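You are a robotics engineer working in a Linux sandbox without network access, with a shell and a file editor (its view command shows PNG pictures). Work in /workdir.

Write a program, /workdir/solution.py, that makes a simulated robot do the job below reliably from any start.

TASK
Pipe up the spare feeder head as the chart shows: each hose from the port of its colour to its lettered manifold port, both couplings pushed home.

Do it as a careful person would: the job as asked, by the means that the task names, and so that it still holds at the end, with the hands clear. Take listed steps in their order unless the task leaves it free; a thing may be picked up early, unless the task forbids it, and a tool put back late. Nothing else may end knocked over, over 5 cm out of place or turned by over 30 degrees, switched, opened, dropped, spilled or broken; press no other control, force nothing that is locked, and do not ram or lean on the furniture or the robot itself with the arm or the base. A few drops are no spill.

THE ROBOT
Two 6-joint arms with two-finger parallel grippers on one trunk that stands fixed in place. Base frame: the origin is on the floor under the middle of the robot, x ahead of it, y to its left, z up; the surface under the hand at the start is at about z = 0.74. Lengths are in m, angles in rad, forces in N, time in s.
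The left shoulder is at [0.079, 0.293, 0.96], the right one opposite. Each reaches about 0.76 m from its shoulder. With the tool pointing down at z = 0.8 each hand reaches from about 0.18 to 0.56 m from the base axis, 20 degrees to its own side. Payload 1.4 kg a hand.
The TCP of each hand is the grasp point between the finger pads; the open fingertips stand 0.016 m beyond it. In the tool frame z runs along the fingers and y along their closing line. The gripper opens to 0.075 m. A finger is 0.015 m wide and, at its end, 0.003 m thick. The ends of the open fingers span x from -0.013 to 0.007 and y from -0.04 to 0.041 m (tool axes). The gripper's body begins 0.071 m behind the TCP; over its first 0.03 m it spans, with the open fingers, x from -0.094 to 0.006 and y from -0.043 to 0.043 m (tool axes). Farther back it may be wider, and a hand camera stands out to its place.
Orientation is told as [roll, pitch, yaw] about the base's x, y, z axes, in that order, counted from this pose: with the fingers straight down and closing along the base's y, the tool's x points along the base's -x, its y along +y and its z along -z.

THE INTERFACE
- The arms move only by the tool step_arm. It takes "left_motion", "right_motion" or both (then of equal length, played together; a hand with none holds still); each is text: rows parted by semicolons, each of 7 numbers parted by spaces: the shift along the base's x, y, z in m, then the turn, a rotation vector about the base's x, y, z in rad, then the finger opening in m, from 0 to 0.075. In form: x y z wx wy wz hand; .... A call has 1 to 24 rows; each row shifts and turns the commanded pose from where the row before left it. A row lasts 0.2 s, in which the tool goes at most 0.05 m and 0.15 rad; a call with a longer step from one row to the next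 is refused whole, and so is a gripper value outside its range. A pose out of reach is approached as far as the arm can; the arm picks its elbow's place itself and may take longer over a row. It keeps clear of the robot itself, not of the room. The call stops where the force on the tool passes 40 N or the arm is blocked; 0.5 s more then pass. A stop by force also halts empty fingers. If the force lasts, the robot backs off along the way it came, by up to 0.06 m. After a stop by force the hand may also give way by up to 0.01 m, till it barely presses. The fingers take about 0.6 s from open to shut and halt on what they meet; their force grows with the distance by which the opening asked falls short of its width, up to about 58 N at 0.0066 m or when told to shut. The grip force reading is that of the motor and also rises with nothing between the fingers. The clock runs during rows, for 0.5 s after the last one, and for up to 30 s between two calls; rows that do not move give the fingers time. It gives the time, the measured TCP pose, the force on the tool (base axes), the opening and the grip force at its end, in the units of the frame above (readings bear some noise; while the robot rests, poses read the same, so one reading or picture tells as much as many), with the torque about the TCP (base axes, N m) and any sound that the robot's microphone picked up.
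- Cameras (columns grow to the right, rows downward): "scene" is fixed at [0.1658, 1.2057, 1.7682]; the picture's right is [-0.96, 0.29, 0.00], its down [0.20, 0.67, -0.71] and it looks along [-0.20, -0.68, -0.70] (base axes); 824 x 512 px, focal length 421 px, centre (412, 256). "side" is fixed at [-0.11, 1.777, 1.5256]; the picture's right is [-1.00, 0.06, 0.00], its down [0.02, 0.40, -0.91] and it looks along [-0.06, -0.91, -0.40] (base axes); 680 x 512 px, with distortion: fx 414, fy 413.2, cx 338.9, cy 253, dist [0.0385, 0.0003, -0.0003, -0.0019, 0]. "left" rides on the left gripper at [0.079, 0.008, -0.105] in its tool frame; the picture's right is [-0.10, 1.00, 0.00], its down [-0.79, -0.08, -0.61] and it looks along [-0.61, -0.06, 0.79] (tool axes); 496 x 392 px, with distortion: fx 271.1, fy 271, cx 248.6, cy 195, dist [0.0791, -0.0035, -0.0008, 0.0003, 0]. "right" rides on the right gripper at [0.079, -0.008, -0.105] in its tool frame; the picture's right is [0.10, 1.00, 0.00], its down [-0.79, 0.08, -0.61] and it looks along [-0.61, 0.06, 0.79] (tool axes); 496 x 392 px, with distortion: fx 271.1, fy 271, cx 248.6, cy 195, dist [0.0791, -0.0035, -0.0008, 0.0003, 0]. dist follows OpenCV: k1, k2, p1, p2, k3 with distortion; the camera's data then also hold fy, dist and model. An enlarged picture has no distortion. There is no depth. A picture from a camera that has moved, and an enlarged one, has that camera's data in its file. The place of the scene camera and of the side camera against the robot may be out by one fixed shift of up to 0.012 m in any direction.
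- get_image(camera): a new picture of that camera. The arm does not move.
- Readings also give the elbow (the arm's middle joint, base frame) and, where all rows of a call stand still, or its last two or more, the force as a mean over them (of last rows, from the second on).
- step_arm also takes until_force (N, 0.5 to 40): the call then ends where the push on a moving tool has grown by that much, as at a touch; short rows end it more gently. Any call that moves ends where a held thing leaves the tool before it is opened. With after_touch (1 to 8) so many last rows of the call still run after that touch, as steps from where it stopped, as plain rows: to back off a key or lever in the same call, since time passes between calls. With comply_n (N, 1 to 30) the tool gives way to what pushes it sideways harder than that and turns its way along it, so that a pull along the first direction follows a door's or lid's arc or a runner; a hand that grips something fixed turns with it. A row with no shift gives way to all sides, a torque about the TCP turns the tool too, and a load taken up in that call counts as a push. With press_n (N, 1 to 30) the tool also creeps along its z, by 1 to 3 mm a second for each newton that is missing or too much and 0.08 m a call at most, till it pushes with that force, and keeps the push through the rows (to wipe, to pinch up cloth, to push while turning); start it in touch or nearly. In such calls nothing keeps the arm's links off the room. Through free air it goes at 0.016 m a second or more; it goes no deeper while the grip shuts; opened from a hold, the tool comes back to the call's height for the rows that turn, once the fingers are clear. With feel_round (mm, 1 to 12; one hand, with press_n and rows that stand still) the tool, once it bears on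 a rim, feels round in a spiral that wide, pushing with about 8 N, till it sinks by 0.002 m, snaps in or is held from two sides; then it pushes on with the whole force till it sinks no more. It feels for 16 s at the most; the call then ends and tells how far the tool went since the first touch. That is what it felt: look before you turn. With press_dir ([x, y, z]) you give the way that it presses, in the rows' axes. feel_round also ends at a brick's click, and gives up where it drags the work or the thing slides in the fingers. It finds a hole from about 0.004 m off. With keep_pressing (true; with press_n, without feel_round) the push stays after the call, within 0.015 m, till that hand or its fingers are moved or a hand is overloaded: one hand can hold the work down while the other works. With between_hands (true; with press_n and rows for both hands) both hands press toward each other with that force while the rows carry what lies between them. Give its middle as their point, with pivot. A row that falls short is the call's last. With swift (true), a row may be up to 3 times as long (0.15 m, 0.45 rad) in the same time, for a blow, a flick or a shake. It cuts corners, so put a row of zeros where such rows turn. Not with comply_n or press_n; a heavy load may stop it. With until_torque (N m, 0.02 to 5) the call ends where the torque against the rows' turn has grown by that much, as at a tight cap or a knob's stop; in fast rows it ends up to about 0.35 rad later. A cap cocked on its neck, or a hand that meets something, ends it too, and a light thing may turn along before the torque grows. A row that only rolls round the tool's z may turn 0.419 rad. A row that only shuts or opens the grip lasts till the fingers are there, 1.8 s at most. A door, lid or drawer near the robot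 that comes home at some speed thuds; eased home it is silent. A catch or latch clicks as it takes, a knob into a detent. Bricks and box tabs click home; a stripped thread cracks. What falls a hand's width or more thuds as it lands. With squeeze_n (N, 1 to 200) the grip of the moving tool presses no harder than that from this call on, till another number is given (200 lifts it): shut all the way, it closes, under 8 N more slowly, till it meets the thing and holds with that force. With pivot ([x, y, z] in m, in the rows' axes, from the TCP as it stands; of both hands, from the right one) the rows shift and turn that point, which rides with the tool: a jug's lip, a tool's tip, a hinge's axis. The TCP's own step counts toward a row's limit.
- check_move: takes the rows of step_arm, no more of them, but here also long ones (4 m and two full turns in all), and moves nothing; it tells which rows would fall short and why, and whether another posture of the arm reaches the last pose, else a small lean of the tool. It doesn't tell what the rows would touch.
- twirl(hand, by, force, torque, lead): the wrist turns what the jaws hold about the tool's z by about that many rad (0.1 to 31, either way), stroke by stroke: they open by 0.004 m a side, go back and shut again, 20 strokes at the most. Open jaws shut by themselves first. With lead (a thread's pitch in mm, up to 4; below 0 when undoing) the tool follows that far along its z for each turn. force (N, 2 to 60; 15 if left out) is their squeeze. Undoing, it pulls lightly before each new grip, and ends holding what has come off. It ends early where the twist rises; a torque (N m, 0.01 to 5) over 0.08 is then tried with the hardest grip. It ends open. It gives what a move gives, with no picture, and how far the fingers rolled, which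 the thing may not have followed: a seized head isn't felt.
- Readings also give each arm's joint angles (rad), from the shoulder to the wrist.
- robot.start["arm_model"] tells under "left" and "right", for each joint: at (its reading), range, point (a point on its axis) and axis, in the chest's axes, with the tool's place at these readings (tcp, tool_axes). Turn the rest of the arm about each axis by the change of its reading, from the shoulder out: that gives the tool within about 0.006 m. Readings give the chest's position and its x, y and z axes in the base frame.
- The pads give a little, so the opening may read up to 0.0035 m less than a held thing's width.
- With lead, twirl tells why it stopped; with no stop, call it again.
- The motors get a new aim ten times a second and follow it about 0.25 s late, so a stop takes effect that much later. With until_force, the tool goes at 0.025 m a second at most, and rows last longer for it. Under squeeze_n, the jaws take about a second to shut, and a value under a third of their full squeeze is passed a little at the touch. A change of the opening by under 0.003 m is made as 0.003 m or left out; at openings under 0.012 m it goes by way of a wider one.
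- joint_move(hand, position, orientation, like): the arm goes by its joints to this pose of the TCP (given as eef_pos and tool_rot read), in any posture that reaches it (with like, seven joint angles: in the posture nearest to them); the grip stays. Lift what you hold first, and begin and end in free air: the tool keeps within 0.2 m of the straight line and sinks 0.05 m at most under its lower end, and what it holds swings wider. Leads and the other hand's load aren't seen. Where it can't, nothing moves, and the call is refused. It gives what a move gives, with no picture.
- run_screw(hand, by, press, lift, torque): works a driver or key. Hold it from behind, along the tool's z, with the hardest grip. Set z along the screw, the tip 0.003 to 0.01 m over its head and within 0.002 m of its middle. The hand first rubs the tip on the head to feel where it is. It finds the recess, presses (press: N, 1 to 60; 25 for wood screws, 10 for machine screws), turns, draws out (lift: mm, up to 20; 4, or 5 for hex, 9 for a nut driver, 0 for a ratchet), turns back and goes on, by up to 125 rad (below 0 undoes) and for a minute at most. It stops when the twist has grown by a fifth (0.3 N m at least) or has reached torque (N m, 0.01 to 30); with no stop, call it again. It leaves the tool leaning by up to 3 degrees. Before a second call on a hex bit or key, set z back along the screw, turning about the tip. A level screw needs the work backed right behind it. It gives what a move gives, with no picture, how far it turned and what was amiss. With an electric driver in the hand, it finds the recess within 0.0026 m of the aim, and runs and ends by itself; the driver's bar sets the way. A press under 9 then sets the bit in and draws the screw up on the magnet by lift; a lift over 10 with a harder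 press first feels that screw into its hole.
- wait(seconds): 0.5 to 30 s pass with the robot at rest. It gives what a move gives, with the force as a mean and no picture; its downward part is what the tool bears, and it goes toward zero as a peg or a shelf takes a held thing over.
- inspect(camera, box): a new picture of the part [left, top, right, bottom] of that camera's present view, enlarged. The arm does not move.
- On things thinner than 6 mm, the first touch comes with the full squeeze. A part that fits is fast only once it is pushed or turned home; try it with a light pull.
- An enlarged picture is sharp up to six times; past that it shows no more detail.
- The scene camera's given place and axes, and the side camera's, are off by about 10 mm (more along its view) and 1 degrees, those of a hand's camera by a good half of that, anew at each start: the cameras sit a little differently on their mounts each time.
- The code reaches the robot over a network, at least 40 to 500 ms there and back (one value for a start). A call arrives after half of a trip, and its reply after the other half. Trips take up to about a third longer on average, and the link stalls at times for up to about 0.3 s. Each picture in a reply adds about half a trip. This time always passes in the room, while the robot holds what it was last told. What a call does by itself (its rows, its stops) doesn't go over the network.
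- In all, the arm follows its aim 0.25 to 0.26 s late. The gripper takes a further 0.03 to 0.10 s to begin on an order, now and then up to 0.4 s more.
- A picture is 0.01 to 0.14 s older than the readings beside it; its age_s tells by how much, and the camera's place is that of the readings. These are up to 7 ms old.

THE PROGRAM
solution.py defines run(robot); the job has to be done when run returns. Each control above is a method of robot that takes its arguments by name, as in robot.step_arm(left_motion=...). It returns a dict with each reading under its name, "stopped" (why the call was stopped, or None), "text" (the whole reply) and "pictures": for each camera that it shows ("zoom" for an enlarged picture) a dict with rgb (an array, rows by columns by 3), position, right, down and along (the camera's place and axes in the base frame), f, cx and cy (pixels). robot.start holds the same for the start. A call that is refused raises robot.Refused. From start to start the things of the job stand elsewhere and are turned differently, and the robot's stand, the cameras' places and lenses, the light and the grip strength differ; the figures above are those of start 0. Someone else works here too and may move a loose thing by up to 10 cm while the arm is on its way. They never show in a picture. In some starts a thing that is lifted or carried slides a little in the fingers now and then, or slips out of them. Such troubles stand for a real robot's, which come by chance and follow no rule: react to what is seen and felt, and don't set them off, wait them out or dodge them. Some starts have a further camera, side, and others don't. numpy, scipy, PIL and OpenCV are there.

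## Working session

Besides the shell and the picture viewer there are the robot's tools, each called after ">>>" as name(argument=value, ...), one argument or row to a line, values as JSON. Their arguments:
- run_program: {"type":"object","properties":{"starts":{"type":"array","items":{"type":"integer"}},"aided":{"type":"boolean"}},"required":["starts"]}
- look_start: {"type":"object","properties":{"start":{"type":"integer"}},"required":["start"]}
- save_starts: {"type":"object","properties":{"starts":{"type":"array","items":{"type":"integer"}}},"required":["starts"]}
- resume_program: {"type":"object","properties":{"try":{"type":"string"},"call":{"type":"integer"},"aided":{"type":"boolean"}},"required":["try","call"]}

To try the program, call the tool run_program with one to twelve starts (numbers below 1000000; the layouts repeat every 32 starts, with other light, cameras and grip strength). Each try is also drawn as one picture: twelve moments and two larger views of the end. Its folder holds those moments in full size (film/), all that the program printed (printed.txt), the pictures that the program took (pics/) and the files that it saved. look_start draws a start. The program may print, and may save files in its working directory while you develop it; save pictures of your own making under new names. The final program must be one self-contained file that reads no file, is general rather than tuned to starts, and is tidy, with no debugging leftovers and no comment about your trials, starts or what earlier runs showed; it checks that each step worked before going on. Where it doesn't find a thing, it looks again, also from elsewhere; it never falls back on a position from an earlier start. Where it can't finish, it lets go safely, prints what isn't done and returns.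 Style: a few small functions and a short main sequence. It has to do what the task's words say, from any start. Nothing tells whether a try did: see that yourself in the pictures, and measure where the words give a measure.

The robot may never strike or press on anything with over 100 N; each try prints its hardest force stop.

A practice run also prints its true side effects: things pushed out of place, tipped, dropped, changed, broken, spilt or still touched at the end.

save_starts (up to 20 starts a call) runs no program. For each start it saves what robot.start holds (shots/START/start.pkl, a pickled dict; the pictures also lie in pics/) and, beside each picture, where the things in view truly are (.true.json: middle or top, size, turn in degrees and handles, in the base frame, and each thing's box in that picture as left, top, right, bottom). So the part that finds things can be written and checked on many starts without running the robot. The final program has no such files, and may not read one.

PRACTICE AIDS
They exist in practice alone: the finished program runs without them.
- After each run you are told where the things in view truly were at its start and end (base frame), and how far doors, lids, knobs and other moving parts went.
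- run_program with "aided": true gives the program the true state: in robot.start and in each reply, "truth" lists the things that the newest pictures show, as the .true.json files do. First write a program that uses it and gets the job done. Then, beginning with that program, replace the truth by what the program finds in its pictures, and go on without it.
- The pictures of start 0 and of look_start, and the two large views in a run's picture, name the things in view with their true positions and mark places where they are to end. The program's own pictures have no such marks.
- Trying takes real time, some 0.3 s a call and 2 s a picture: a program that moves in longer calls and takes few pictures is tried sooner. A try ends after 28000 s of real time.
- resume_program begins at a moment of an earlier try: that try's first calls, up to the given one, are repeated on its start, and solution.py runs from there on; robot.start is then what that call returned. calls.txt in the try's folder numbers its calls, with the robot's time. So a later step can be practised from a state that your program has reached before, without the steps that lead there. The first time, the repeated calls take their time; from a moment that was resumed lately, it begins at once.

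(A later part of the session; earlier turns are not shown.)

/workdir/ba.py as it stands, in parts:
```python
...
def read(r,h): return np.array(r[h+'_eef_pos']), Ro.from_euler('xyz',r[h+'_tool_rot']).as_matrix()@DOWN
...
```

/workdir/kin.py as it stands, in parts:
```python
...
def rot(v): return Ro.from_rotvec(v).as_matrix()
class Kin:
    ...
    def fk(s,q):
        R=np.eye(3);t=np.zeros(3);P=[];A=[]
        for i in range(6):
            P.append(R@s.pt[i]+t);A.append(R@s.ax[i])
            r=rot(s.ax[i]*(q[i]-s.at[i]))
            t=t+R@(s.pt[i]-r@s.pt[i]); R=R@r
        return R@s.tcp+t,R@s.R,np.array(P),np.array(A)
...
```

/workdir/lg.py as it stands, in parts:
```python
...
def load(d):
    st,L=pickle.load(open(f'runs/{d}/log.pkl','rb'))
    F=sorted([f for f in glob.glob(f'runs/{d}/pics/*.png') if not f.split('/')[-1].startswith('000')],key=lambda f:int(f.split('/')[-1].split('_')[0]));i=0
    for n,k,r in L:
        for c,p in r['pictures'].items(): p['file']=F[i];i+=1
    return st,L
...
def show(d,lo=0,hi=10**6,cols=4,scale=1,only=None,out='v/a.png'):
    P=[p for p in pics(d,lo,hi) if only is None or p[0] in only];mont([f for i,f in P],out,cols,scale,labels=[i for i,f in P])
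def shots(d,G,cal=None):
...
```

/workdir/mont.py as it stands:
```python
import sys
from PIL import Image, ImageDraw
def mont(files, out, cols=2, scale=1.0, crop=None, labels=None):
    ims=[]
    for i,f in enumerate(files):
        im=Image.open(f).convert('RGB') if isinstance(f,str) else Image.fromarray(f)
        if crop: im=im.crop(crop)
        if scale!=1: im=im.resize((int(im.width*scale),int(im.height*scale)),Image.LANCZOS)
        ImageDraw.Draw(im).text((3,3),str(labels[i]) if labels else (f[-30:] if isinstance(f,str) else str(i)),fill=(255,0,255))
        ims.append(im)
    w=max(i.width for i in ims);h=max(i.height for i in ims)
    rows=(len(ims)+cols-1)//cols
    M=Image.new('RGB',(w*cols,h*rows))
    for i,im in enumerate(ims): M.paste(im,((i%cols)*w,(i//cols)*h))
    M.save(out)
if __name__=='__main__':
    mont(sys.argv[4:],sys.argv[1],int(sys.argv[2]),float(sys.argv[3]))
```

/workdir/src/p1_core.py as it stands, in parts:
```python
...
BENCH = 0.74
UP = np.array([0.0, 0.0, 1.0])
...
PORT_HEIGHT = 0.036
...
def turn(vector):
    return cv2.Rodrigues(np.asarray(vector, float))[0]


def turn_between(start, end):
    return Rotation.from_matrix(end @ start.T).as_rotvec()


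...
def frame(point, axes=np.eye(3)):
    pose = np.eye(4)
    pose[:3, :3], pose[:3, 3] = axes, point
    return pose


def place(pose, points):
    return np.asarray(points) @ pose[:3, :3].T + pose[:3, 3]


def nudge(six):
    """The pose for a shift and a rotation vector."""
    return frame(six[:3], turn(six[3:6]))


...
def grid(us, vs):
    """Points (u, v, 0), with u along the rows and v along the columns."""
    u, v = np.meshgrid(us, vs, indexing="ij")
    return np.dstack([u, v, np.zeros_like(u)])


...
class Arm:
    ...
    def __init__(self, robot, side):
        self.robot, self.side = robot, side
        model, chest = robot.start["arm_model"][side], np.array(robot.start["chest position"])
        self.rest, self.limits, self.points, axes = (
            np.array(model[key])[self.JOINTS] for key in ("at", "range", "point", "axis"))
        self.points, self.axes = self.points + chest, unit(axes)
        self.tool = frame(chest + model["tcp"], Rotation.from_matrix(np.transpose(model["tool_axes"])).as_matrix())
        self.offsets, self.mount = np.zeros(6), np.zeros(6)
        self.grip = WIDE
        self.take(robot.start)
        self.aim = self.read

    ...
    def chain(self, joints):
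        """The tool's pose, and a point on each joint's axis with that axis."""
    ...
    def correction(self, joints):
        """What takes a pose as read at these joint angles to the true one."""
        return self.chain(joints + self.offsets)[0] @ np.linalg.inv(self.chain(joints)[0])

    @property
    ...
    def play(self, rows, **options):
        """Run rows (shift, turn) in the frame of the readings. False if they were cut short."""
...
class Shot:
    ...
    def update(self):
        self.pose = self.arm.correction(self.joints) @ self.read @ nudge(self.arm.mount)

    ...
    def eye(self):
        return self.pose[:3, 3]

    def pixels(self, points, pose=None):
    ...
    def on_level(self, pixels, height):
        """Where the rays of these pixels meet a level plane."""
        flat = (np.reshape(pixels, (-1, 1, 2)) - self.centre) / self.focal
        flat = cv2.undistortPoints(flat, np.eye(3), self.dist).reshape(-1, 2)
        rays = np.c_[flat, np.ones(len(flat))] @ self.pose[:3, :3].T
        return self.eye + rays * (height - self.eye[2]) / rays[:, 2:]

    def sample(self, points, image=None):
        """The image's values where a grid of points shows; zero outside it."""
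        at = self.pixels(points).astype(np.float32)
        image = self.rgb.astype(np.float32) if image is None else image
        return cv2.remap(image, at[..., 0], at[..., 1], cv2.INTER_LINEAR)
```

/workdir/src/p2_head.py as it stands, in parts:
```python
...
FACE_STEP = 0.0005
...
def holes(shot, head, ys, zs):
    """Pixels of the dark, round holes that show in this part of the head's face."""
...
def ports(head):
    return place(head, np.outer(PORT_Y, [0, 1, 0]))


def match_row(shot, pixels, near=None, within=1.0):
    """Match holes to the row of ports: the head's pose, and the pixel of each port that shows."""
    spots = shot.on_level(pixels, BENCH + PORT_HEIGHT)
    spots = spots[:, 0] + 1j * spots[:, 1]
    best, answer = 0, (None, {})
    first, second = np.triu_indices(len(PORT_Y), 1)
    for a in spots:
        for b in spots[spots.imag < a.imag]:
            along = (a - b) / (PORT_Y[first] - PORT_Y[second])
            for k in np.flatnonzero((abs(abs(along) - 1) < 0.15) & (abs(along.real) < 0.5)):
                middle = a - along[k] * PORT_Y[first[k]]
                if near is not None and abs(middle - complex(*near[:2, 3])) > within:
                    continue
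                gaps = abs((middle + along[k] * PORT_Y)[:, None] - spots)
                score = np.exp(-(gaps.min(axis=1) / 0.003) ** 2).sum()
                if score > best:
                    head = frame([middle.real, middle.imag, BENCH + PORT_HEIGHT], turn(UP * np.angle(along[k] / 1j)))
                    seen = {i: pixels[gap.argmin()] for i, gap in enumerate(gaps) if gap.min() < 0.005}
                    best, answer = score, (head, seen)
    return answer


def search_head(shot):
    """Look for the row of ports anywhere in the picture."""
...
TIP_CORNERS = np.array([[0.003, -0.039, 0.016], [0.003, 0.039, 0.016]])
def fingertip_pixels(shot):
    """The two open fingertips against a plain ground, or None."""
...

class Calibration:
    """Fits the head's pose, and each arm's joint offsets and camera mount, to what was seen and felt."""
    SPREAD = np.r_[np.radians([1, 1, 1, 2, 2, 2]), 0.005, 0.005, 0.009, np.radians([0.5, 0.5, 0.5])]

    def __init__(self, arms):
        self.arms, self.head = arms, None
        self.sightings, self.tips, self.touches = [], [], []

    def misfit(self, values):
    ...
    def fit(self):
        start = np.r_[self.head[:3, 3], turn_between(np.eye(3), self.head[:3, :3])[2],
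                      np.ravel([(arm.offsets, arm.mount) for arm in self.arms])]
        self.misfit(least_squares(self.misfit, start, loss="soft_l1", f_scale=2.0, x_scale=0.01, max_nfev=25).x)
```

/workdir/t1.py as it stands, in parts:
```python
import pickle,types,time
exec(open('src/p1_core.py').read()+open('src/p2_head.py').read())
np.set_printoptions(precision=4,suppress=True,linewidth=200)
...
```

View /workdir/v/a.png

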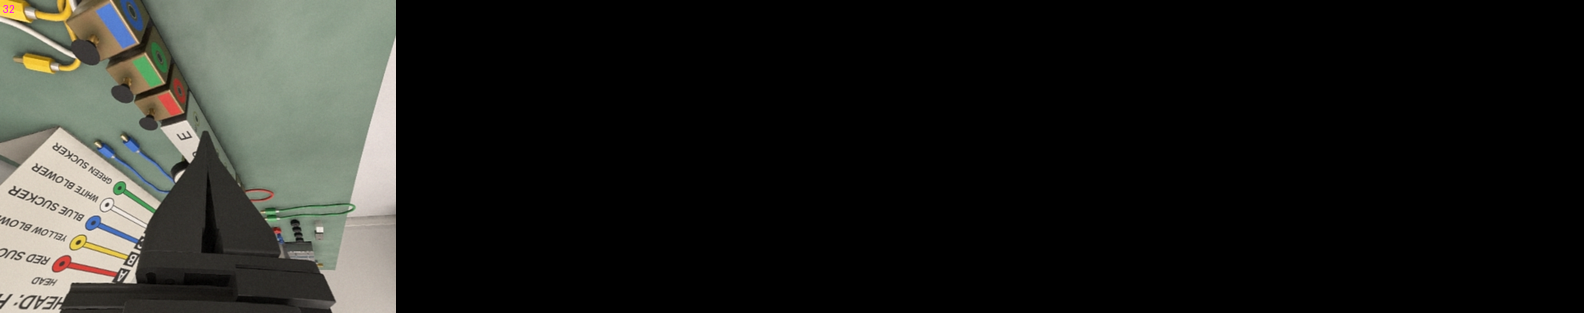

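```bash
cd /workdir; python3 - <<'E'
import re
s=open('src/p2_head.py').read()
s=s.replace('''    spots = shot.on_level(pixels, BENCH + PORT_HEIGHT)
''','''    if len(pixels) < 3:
        return None, {}
    spots = shot.on_level(pixels, BENCH + PORT_HEIGHT)
''')
open('src/p2_head.py','w').write(s)
E
cat > t2.py <<'E'
from lg import *
import sys
exec(open('src/p1_core.py').read()+open('src/p2_head.py').read())
for d in sys.argv[1:]:
    S=list(shots(d,globals()));arms=[S[0][1].arm];cal=Calibration(arms)
    cal.tips.append((S[0][1],fingertip_pixels(S[0][1])))
    cal.head,seen=search_head(S[1][1]);cal.sightings.append((S[1][1],seen));cal.fit()
    for n,shot,r in S[2:7]:
        shot.update()
        head, seen = match_row(shot, holes(shot, cal.head, np.arange(-0.29, 0.25, FACE_STEP), np.arange(-0.045, 0.045, FACE_STEP)), cal.head, 0.035)
        cal.sightings.append((shot,seen));cal.fit()
    cal.fit()
    print(d,cal.head[:3,3],np.degrees(arms[0].offsets),arms[0].mount)
    for shot,seen in cal.sightings:
        print(list(seen),(shot.pixels(ports(cal.head)[list(seen)])-np.array(list(seen.values()))).T.round(1).tolist(),shot.joints)
E
python3 t2.py 005_start0 005_start1
```

```text
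005_start0 [0.4647 0.1624 0.7752] [ 0.      1.3274 -0.0383  2.2393 -2.2511  2.096 ] [-0.0065  0.0071 -0.0043 -0.0022  0.0026  0.0071]
[0, 1, 2, 3, 4, 5, 6, 7, 8, 9] [[0.6, -0.2, 0.9, 0.8, 0.7, 0.7, 0.6, 0.4, 0.7, 0.7], [-0.2, -0.2, 0.2, 0.3, 0.4, 0.4, 0.6, 0.5, 0.7, 0.5]] [ 0.529 -0.077  2.03   0.808  1.784  0.49 ]
[0, 2, 3, 4, 5, 6, 7, 8, 9] [[0.7, -1.1, -1.0, -1.2, -1.4, -1.7, -2.3, -2.0, -1.7], [1.0, 0.3, 0.2, 0.1, 0.0, -0.1, -0.1, -0.5, -0.9]] [0.468 0.082 1.963 0.667 1.792 0.422]
[5, 6, 7, 8, 9] [[1.9, 1.5, 1.4, 1.3, 0.5], [-0.7, -0.2, -0.3, 0.0, 0.7]] [ 0.527  0.415  1.59   0.733  1.555 -0.136]
[2, 3, 4, 5, 6] [[-0.4, -0.3, -0.2, -0.3, -0.3], [-0.0, -0.0, -0.1, -0.1, -0.0]] [ 0.204 -0.044  2.449  0.019  1.71   0.113]
[0, 1, 2, 3, 4, 5] [[0.1, -0.4, 0.3, 0.2, 0.2, -0.1], [0.2, -0.7, 0.5, 0.2, 0.0, -0.5]] [0.408 0.347 1.648 0.937 1.918 1.129]
[4, 5, 6, 7, 8, 9] [[-0.1, -0.1, -0.2, 0.6, -0.7, 0.4], [-0.5, -0.5, -0.4, -0.3, -0.5, 0.5]] [0.801 0.433 1.751 0.476 2.002 0.686]
005_start1 [0.4754 0.1779 0.7748] [-0.      0.6417  0.7418 -0.3603  1.5204 -0.8909] [-0.0011  0.0033  0.0151  0.0101  0.0065 -0.0012]
[0, 1, 2, 3, 4, 5, 6, 7] [[0.6, 0.2, 0.4, 0.4, 0.2, 0.2, 0.1, -0.1], [-0.0, -0.1, 0.2, 0.2, 0.2, 0.2, 0.2, 0.1]] [ 0.525 -0.061  2.016  0.806  1.78   0.487]
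[2, 3, 4, 5, 6, 7, 8, 9] [[0.6, 0.5, 0.4, 0.2, -0.0, -0.2, -0.6, -0.4], [0.7, 0.6, 0.6, 0.6, 0.6, 0.5, 0.5, 0.3]] [0.405 0.065 2.    0.648 1.719 0.382]
[5, 6, 7, 8] [[4.7, 3.8, 3.4, 3.2], [-0.6, 0.1, -0.1, 0.1]] [ 0.511  0.412  1.607  0.744  1.522 -0.059]
[2, 3, 4, 5, 6] [[-0.9, -0.8, -0.9, -1.1, -1.4], [0.1, -0.1, -0.3, -0.4, -0.5]] [ 0.166 -0.026  2.442  0.03   1.642  0.15 ]
[0, 1, 2, 3, 4, 5] [[0.1, -0.5, 0.4, 0.2, 0.0, -0.1], [-0.4, -1.2, 0.5, 0.4, 0.2, -0.0]] [0.374 0.349 1.663 0.932 1.854 1.148]
[4, 5, 6, 7, 8, 9] [[-0.2, -0.2, -0.3, -0.2, -0.5, -0.8], [-0.3, -0.4, -0.4, -0.7, -0.7, -0.4]] [0.759 0.431 1.763 0.483 1.923 0.703]
```

```bash
cd /workdir; cat > fit2.py <<'E'
from kin import *
from ba import camR,read
def grav(k,q):
    p,R,P,A=k.fk(q)
    com=p+R@np.array([-0.035,0,-0.13])
    pts=[(P[1]+P[2])/2,(P[2]+P[3])/2,(P[3]+P[4])/2,P[5],com]; m=[1.4,1.0,.45,.4,.7]
    return np.array([sum(m[j]*9.81*np.cross(pts[j]-P[i],[0,0,-1])@A[i] for j in range(5) if j+1>=i) for i in range(6)])
for s in [8,14,21]:
    V,X=pickle.load(open(f'ba{s}.pkl','rb'));st=pickle.load(open(f'shots/{s}/start.pkl','rb'))
    ks={h:Kin(st,h) for h in ('left','right')};ql=None
    for v in V:
        q=np.array(v['r'][v['h']+'_joint angles'])[[0,1,3,4,5,6]];p,R,P,A=ks[v['h']].fk(q);v['PA']=(P,A);v['g']=grav(ks[v['h']],q);v['dq']=q-ql if ql is not None else q*0;ql=q
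    V=[v for v in V if v['n']>35];n=len(V)
    def res(x):
        out=[]
        for j,v in enumerate(V):
            o=7+12*(v['h']=='right');d=x[o:o+6]+x[31+6*j:37+6*j];P,A=v['PA']
            R=v['R']@rot(x[o+9:o+12]);c=v['c']+v['R']@x[o+6:o+9]
            for i in range(5,-1,-1):
                r=rot(A[i]*d[i]);R=r@R;c=P[i]+r@(c-P[i])
            G=rot(x[3:6]);ct=(1+x[6])*G@(v['ct']-[.5,.1,.77])+[.5,.1,.77]+x[:3]
            out.append(np.r_[(c-ct)*4000,np.degrees(Ro.from_matrix(R@(G@v['Rt']).T).as_rotvec())*20])
        pr=np.r_[[.1]*3,[.2]*3,.1,np.tile([.03]*6+[.005,.005,.01]+[.01]*3,2),np.tile(np.radians([.1,.1,.1,.2,.3,.3]),n)]
        return np.r_[np.ravel(out),x/pr]
    o=least_squares(res,np.zeros(31+6*n),x_scale=.01,max_nfev=8)
    for j,v in enumerate(V): print(s,v['h'][0],' '.join('%5.2f'%a for a in np.degrees(o.x[31+6*j:37+6*j])),'| g',' '.join('%5.2f'%a for a in v['g'][1:]),'| dir',''.join('+' if a>0.02 else '-' if a<-0.02 else '0' for a in v['dq']))
E
python3 fit2.py
```

```text
8 l  0.03 -0.07 -0.01 -0.01  0.16  0.02 | g  8.84  5.37  0.30  0.05 -0.01 | dir ++---+
8 l -0.04 -0.02 -0.03 -0.00 -0.11  0.05 | g 10.05  5.28  0.25  0.00 -0.00 | dir -+0-+-
8 l  0.06  0.05 -0.00  0.04 -0.02 -0.11 | g  8.53  5.43  0.38 -0.10  0.01 | dir +-+-++
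8 l -0.07  0.00 -0.03  0.14  0.06  0.04 | g  7.11  5.29  0.71  0.00 -0.01 | dir --+---
8 l  0.02  0.05  0.04 -0.07 -0.23  0.04 | g  4.21  5.27  0.86 -0.04 -0.00 | dir --+-+-
8 l  0.03  0.08  0.08 -0.05 -0.02 -0.16 | g 11.65  5.13  0.09 -0.12  0.01 | dir ++-+++
8 l -0.07 -0.08  0.01 -0.02  0.20  0.10 | g  7.70  5.42  0.51  0.08 -0.01 | dir --+---
8 l  0.04 -0.05 -0.03 -0.06  0.01  0.04 | g  9.10  5.34  0.29  0.03 -0.00 | dir -+-++-
8 l  0.01 -0.00 -0.02  0.06 -0.17 -0.22 | g 10.93  5.01  0.14 -0.03  0.00 | dir ++-+++
8 l -0.13  0.01 -0.03  0.07  0.08  0.01 | g  8.33  5.44  0.36  0.06 -0.01 | dir --+--+
8 l  0.07  0.09  0.00 -0.19  0.02  0.11 | g  6.17  4.80  0.86 -0.05  0.00 | dir 0-+-+-
8 l  0.04 -0.07  0.03  0.06  0.01 -0.02 | g  6.75  4.80  0.87 -0.05  0.01 | dir ++-0--
8 r  0.16  0.13 -0.01 -0.23  0.11 -0.11 | g 11.92  5.01  0.23 -0.09  0.01 | dir ++-+++
8 r -0.08  0.07  0.17 -0.19  0.04 -0.18 | g 11.01  5.56  0.51 -0.05 -0.00 | dir --+---
8 r -0.14 -0.10 -0.01 -0.03  0.06 -0.08 | g  7.85  5.61  0.61  0.03 -0.01 | dir --+---
8 r  0.07 -0.04  0.16 -0.14 -0.28 -0.17 | g  9.82  5.49  0.65 -0.06  0.01 | dir ++--+-
8 r -0.27 -0.12  0.01  0.32 -0.22 -0.15 | g  8.43  5.51  0.77  0.03 -0.00 | dir --+---
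8 r  0.06  0.03 -0.06 -0.15  0.17  0.52 | g 12.28  5.04  0.22  0.07 -0.01 | dir -+-+--
8 r -0.07  0.17  0.09 -0.41 -0.18 -0.18 | g 12.21  4.99  0.23  0.04 -0.01 | dir +0-+++
8 r  0.26 -0.14 -0.35  0.83  0.29  0.41 | g  9.44  4.95  0.93 -0.02  0.00 | dir +-+-++
14 l  0.18 -0.06  0.10 -0.19  0.22  0.08 | g  8.92  5.37  0.30  0.05 -0.01 | dir ++---+
14 l  0.00  0.08 -0.11  0.04 -0.04  0.09 | g 10.08  5.29  0.25  0.00 -0.00 | dir -+0-+-
14 l -0.05 -0.06  0.06  0.01 -0.14 -0.10 | g  8.53  5.42  0.37 -0.11  0.01 | dir +-+-++
14 l -0.03  0.05  0.02  0.04  0.15  0.02 | g  7.08  5.26  0.71  0.00 -0.01 | dir --+---
14 l  0.03 -0.08  0.01  0.18 -0.08 -0.02 | g  4.30  5.25  0.86 -0.04 -0.00 | dir --+-+-
14 l -0.01  0.06 -0.02 -0.06 -0.17 -0.25 | g 11.62  5.14  0.10 -0.12  0.01 | dir ++-+++
14 l -0.09  0.02  0.06 -0.13  0.13  0.17 | g  7.70  5.41  0.51  0.08 -0.01 | dir --+---
14 l  0.02 -0.02 -0.08  0.05 -0.09  0.01 | g  9.18  5.35  0.29  0.03 -0.00 | dir -+-++-
14 l  0.05  0.00  0.02 -0.18 -0.06 -0.04 | g 10.91  5.02  0.14 -0.03  0.00 | dir ++-+++
14 l -0.07  0.04 -0.01 -0.02  0.18  0.02 | g  8.39  5.42  0.35  0.06 -0.01 | dir --+--+
14 l -0.00 -0.09 -0.01  0.20 -0.03  0.02 | g  6.09  4.81  0.86 -0.05  0.00 | dir 0-+-+-
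14 l -0.03  0.05 -0.06  0.05 -0.12 -0.00 | g  6.65  4.80  0.87 -0.05  0.01 | dir ++-0--
14 r -0.05  0.02  0.03  0.06 -0.06 -0.04 | g 11.92  5.03  0.23 -0.08  0.01 | dir ++-+++
14 r -0.02  0.09  0.05 -0.03  0.03 -0.01 | g 11.07  5.56  0.50 -0.05 -0.00 | dir --+---
14 r  0.02 -0.07 -0.05  0.13  0.25  0.08 | g  7.87  5.61  0.61  0.03 -0.01 | dir --+---
14 r  0.01  0.03 -0.01 -0.06 -0.17 -0.01 | g  9.73  5.47  0.65 -0.06  0.01 | dir ++--+-
14 r  0.06 -0.01  0.02 -0.05  0.14  0.12 | g  8.43  5.51  0.77  0.03 -0.00 | dir --+---
14 r -0.10 -0.06 -0.06  0.01 -0.08 -0.11 | g 12.27  5.03  0.21  0.07 -0.01 | dir -+-+--
14 r  0.09  0.00  0.02 -0.05 -0.05 -0.05 | g 12.22  5.01  0.22  0.05 -0.01 | dir +000++
21 l  0.16 -0.06 -0.01  0.02  0.20  0.07 | g  8.85  5.37  0.30  0.05 -0.01 | dir ++---+
21 l  0.05  0.02 -0.08  0.09 -0.05  0.10 | g  9.98  5.28  0.25  0.00 -0.00 | dir -+0-+-
21 l  0.00 -0.01  0.10 -0.08 -0.17 -0.15 | g  8.60  5.42  0.38 -0.10  0.01 | dir +-+-++
21 l -0.05  0.06 -0.02  0.00  0.19  0.03 | g  7.17  5.29  0.71  0.00 -0.01 | dir --+---
21 l  0.06 -0.03 -0.00  0.10 -0.26 -0.05 | g  4.21  5.29  0.86 -0.04 -0.00 | dir --+-+-
21 l -0.05  0.07  0.01 -0.02 -0.03 -0.02 | g 11.62  5.14  0.10 -0.12  0.01 | dir ++-+++
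21 l -0.01  0.06 -0.03 -0.03  0.21  0.10 | g  7.70  5.42  0.51  0.08 -0.01 | dir --+---
21 l -0.05 -0.02  0.01 -0.19 -0.32 -0.08 | g 10.91  5.04  0.16 -0.03  0.00 | dir ++-+++
21 l -0.05  0.02  0.01  0.04  0.23  0.04 | g  8.36  5.42  0.35  0.06 -0.01 | dir --+--+
21 l -0.07 -0.09  0.02  0.09 -0.03 -0.09 | g  6.10  4.74  0.86 -0.05  0.00 | dir 0-+-+-
21 r  0.07 -0.02 -0.03 -0.06 -0.18 -0.21 | g 11.97  5.00  0.23 -0.09  0.01 | dir ++-+++
21 r -0.04  0.02  0.05 -0.01 -0.12 -0.11 | g 11.01  5.56  0.51 -0.05 -0.00 | dir --+---
21 r -0.11 -0.03 -0.12  0.26 -0.03 -0.14 | g  7.83  5.61  0.60  0.03 -0.01 | dir --+---
21 r -0.02 -0.08  0.03  0.09 -0.26 -0.11 | g  9.80  5.48  0.65 -0.07  0.01 | dir ++--+-
21 r -0.16  0.05  0.03 -0.00 -0.01 -0.13 | g  8.42  5.50  0.77  0.03 -0.00 | dir --+---
21 r  0.15 -0.07 -0.01  0.03  0.39  0.40 | g 12.26  5.04  0.21  0.07 -0.01 | dir -+-+--
21 r  0.25 -0.01 -0.01 -0.00  0.25  0.37 | g 12.20  5.00  0.24  0.04 -0.01 | dir +0-+++
21 r -0.13  0.14  0.07 -0.30 -0.08 -0.13 | g  9.44  4.96  0.92 -0.02  0.00 | dir +-+-++
```

```bash
cd /workdir; cat > t3.py <<'E'
from lg import *
import sys
exec(open('src/p1_core.py').read()+open('src/p2_head.py').read())
for d in sys.argv[1:]:
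    S=list(shots(d,globals()));M0=None
    for n,s,r in S[:9]:
        M=np.linalg.inv(s.tool_read)@s.read;M0=M if M0 is None else M0
        print(n,(M[:3,3]*1000).round(1),np.degrees(turn_between(M0[:3,:3],M[:3,:3])).round(2),list(r['pictures'].values())[0]['age_s'])
E
python3 t3.py 005_start1;python3 -c "
from lg import *
show('005_start1',cols=4,scale=.9,only=[3,5,7,9,11,13,15,36])"
```

```text
3 [  79.6    8.3 -105.3] [0. 0. 0.] 0.028
5 [  79.4    8.6 -105.4] [ 0.09 -0.05  0.06] 0.037
7 [  79.3    8.2 -105.7] [-0.04  0.04  0.06] 0.05
9 [  79.7    8.1 -105.5] [-0.01  0.04 -0.  ] 0.022
11 [  79.4    8.4 -105.4] [ 0.03 -0.05  0.11] 0.042
13 [  78.9    8.2 -105.5] [ 0.01 -0.01  0.01] 0.048
15 [  79.4    8.3 -105.6] [ 0.03 -0.01  0.08] 0.048
17 [  79.9    8.4 -105.4] [0.02 0.03 0.03] 0.025
19 [  79.3    8.5 -105.2] [ 0.02 -0.03  0.04] 0.035
```

View /workdir/v/a.png

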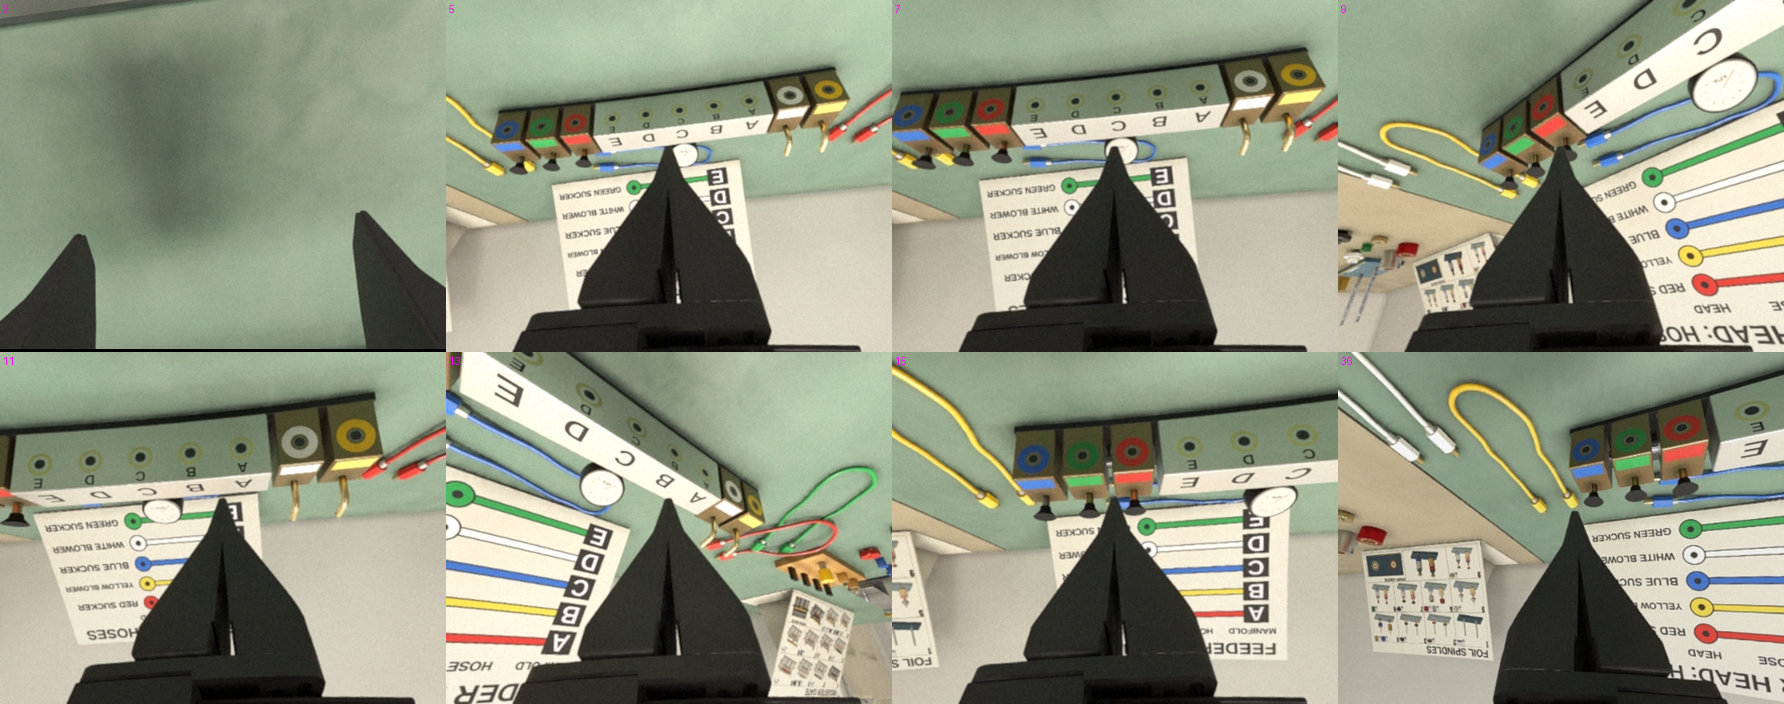

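```bash
cd /workdir; python3 - <<'E'
s=open('src/p1_core.py').read()
s=s.replace('''        self.offsets, self.mount = np.zeros(6), np.zeros(6)
''','''        self.offsets, self.mount, self.play_angle = np.zeros(6), np.zeros(6), 0.0
''')
s=s.replace('''        return self.chain(joints + self.offsets)[0] @ np.linalg.inv(self.chain(joints)[0])
''','''        read, points, axes = self.chain(joints)
        weight = np.cross(place(read, [-0.035, 0, -0.13]) - points[4], -UP) @ axes[4]
        slack = np.eye(6)[4] * self.play_angle * np.tanh(weight / 0.004)
        return self.chain(joints + self.offsets + slack)[0] @ np.linalg.inv(read)
''')
open('src/p1_core.py','w').write(s)
s=open('src/p2_head.py').read()
i=s.index('class Calibration')
s=s[:i]+'''def weights(shot, points):
    """Whitens the misses of these points' pixels, given that each joint has a little play."""
    _, pivots, axes = shot.arm.chain(shot.joints)
    base = shot.pixels(points)
    slopes = np.array([(shot.pixels(points - 1e-4 * np.cross(axis, points - pivot)) - base).ravel() / 1e-4
                       for pivot, axis in zip(pivots, axes)])
    slopes *= np.radians([0.1, 0.1, 0.1, 0.15, 0.2, 0.15])[:, None]
    return np.linalg.inv(np.linalg.cholesky(slopes.T @ slopes + np.eye(base.size) * (0.001 * shot.focal[0]) ** 2))


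class Calibration:
    """Fits the head's pose, and each arm's joint offsets and camera mount, to what was seen and felt."""
    SPREAD = np.r_[np.radians([1, 1, 1, 2, 2, 2]), 0.005, 0.005, 0.009, np.radians([0.5, 0.5, 0.5, 0.3])]

    def __init__(self, arms):
        self.arms, self.head = arms, None
        self.sightings, self.tips, self.touches = [], [], []

    def add(self, shot, seen):
        self.sightings.append((shot, list(seen), np.array(list(seen.values())),
                               weights(shot, ports(self.head)[list(seen)])))
        self.fit()

    def misfit(self, values):
        self.head = frame(values[:3], turn(UP * values[3]))
        errors = values[4:].reshape(len(self.arms), -1)
        for arm, error in zip(self.arms, errors):
            arm.offsets, arm.mount, arm.play_angle = error[:6], error[6:12], error[12]
        misses = [(errors / self.SPREAD).ravel(), [(values[2] - BENCH - PORT_HEIGHT) / 0.001]]
        for shot, indices, pixels, weight in self.sightings:
            shot.update()
            misses.append(weight @ (shot.pixels(ports(self.head)[indices]) - pixels).ravel())
        for shot, pixels in self.tips:
            miss = shot.pixels(place(shot.tool_read, TIP_CORNERS), shot.read @ nudge(shot.arm.mount)) - pixels
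            misses.append(miss.ravel() / shot.focal[0] / 0.001)
        for arm, joints, point in self.touches:
            misses.append([(place(arm.correction(joints), point)[2] - BENCH) / 0.0005])
        return np.concatenate(misses)

    def fit(self):
        start = np.r_[self.head[:3, 3], turn_between(np.eye(3), self.head[:3, :3])[2],
                      np.ravel([np.r_[arm.offsets, arm.mount, arm.play_angle] for arm in self.arms])]
        self.misfit(least_squares(self.misfit, start, loss="soft_l1", f_scale=2.0, x_scale=0.01, max_nfev=12).x)

'''
open('src/p2_head.py','w').write(s)
E
cat > t2.py <<'E'
from lg import *
import sys
exec(open('src/p1_core.py').read()+open('src/p2_head.py').read())
def calib(d):
    S=list(shots(d,globals()));arms=[S[0][1].arm];cal=Calibration(arms)
    cal.tips.append((S[0][1],fingertip_pixels(S[0][1])))
    cal.head,seen=search_head(S[1][1]);cal.add(S[1][1],seen)
    for n,shot,r in S[2:7]:
        shot.update()
        head, seen = match_row(shot, holes(shot, cal.head, np.arange(-0.29, 0.25, FACE_STEP), np.arange(-0.045, 0.045, FACE_STEP)), cal.head, 0.035)
        if len(seen)>3: cal.add(shot,seen)
    for n,s,r in S: s.update()
    return S,cal
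if __name__=='__main__':
  out=[]
  for d in sys.argv[1:]:
    S,cal=calib(d);a=cal.arms[0]
    print(d,cal.head[:3,3],np.degrees(a.offsets),a.mount,np.degrees(a.play_angle))
    for shot,ix,px,w in cal.sightings:
        e=shot.pixels(ports(cal.head)[ix])-px;print('   ',e.mean(0).round(1),e.std(0).round(2),(w@e.ravel()).std().round(2))
    for n,s,r in S[7:12]:
        for t in r['truth']:
            if 'coupling' in t['name'] and 'box' in t and 60<t['box'][0]<400 and 10<t['box'][1]<170:
                im=s.sample(place(frame(t['centre'],turn(UP*np.radians(t['yaw']+90))),grid(np.arange(.04,-.05,-.0004),np.arange(.025,-.025,-.0004)))).astype(np.uint8)
                im[100,::4]=255,0,255;im[::4,62]=255,0,255;out.append(im)
  mont(out,'v/a.png',14)
E
python3 t2.py 005_start0 005_start1 005_start2 005_start7
```

```text
005_start0 [0.4671 0.1631 0.776 ] [-0.      0.6804  0.0036  2.7034 -1.8862  1.9225] [-0.0063  0.0067 -0.0009 -0.0012 -0.0004  0.0058] 0.25427140782298807
    [0.6 0.8] [0.38 0.21] 0.93
    [-1.3  0.2] [0.6  0.59] 1.57
    [ 2.1 -0.7] [0.55 0.55] 1.24
    [ 0.  -0.2] [0.07 0.09] 0.24
    [-2.1 -0.7] [0.37 0.5 ] 1.31
    [ 0.2 -2.7] [0.43 0.32] 1.41
005_start1 [0.4762 0.1761 0.7761] [-0.      0.2954  0.2718  0.5896  1.2877 -1.1219] [-0.0013  0.0025  0.0177  0.0065  0.0063 -0.0017] 0.37883577639776483
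    [0.9 0.7] [0.16 0.12] 0.48
    [0.1 0.4] [0.84 0.17] 1.68
    [ 3.5 -0.6] [0.32 0.23] 0.69
    [-1.4 -1.5] [0.41 0.19] 0.26
    [-2.  -0.6] [0.56 0.34] 0.8
    [ 0.1 -1.3] [0.4  0.13] 0.5
005_start2 [0.4584 0.3181 0.7769] [ 0.     -1.089   2.1955  1.2465  1.2756  3.5637] [-0.0015 -0.0006 -0.0072 -0.0127  0.0436  0.0076] 0.5499844981432221
    [-5.1  6.6] [1.73 0.23] 4.31
    [ 0.7 -2.9] [1.48 0.94] 3.52
    [5.8 0.4] [1.89 1.63] 3.66
    [-1.7 -9.9] [1.13 1.05] 3.83
    [ 5.2 -4.3] [0.52 0.19] 2.25
    [-1.4  7.7] [1.53 1.05] 4.8
005_start7 [0.4763 0.1667 0.7759] [-0.      0.4977  0.2108  0.6242 -0.9805  2.6848] [-0.0024  0.0022 -0.0041 -0.0056 -0.0027  0.0038] 0.3915386737750011
    [0.4 0.2] [0.34 0.12] 0.84
    [-0.4  0.3] [0.21 0.35] 0.87
    [ 3.9 -2.5] [1.18 0.72] 1.06
    [-0.3  0.3] [0.13 0.21] 0.46
    [-3.3  1. ] [0.75 0.67] 1.85
    [ 0.1 -1.2] [0.36 0.43] 1.3Traceback (most recent call last):
  File "/workdir/t2.py", line 26, in <module>
    mont(out,'v/a.png',14)
    ~~~~^^^^^^^^^^^^^^^^^^
  File "/workdir/mont.py", line 11, in mont
    w=max(i.width for i in ims);h=max(i.height for i in ims)
ValueError: max() iterable argument is empty
```

View /workdir/v/a.png

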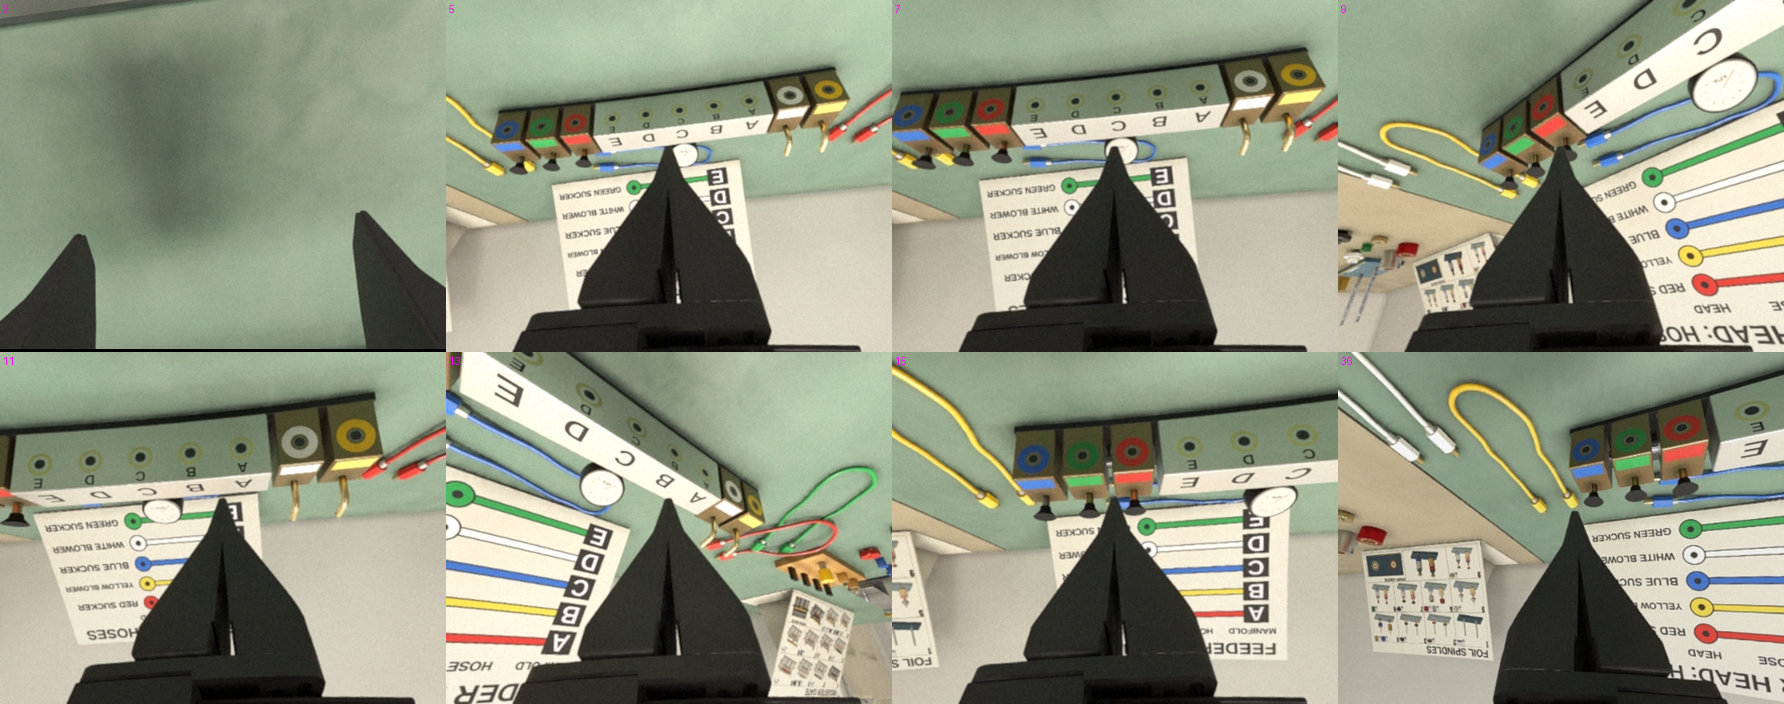

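```bash
cd /workdir; ls; wc -l src/*.py exp.py
```

```text
F14.pkl
F21.pkl
F8.pkl
G14.pkl
G21.pkl
G8.pkl
ba.py
ba14.pkl
ba21.pkl
ba8.pkl
devbase.py
exp.py
fit1.py
fit2.py
geo1.py
geo2.py
kin.py
lg.py
mont.py
pics
runs
shots
solution.py
src
start0
t1.py
t2.py
t3.py
v
   24 src/dev.py
  204 src/p1_core.py
  155 src/p2_head.py
   48 exp.py
  431 total
```

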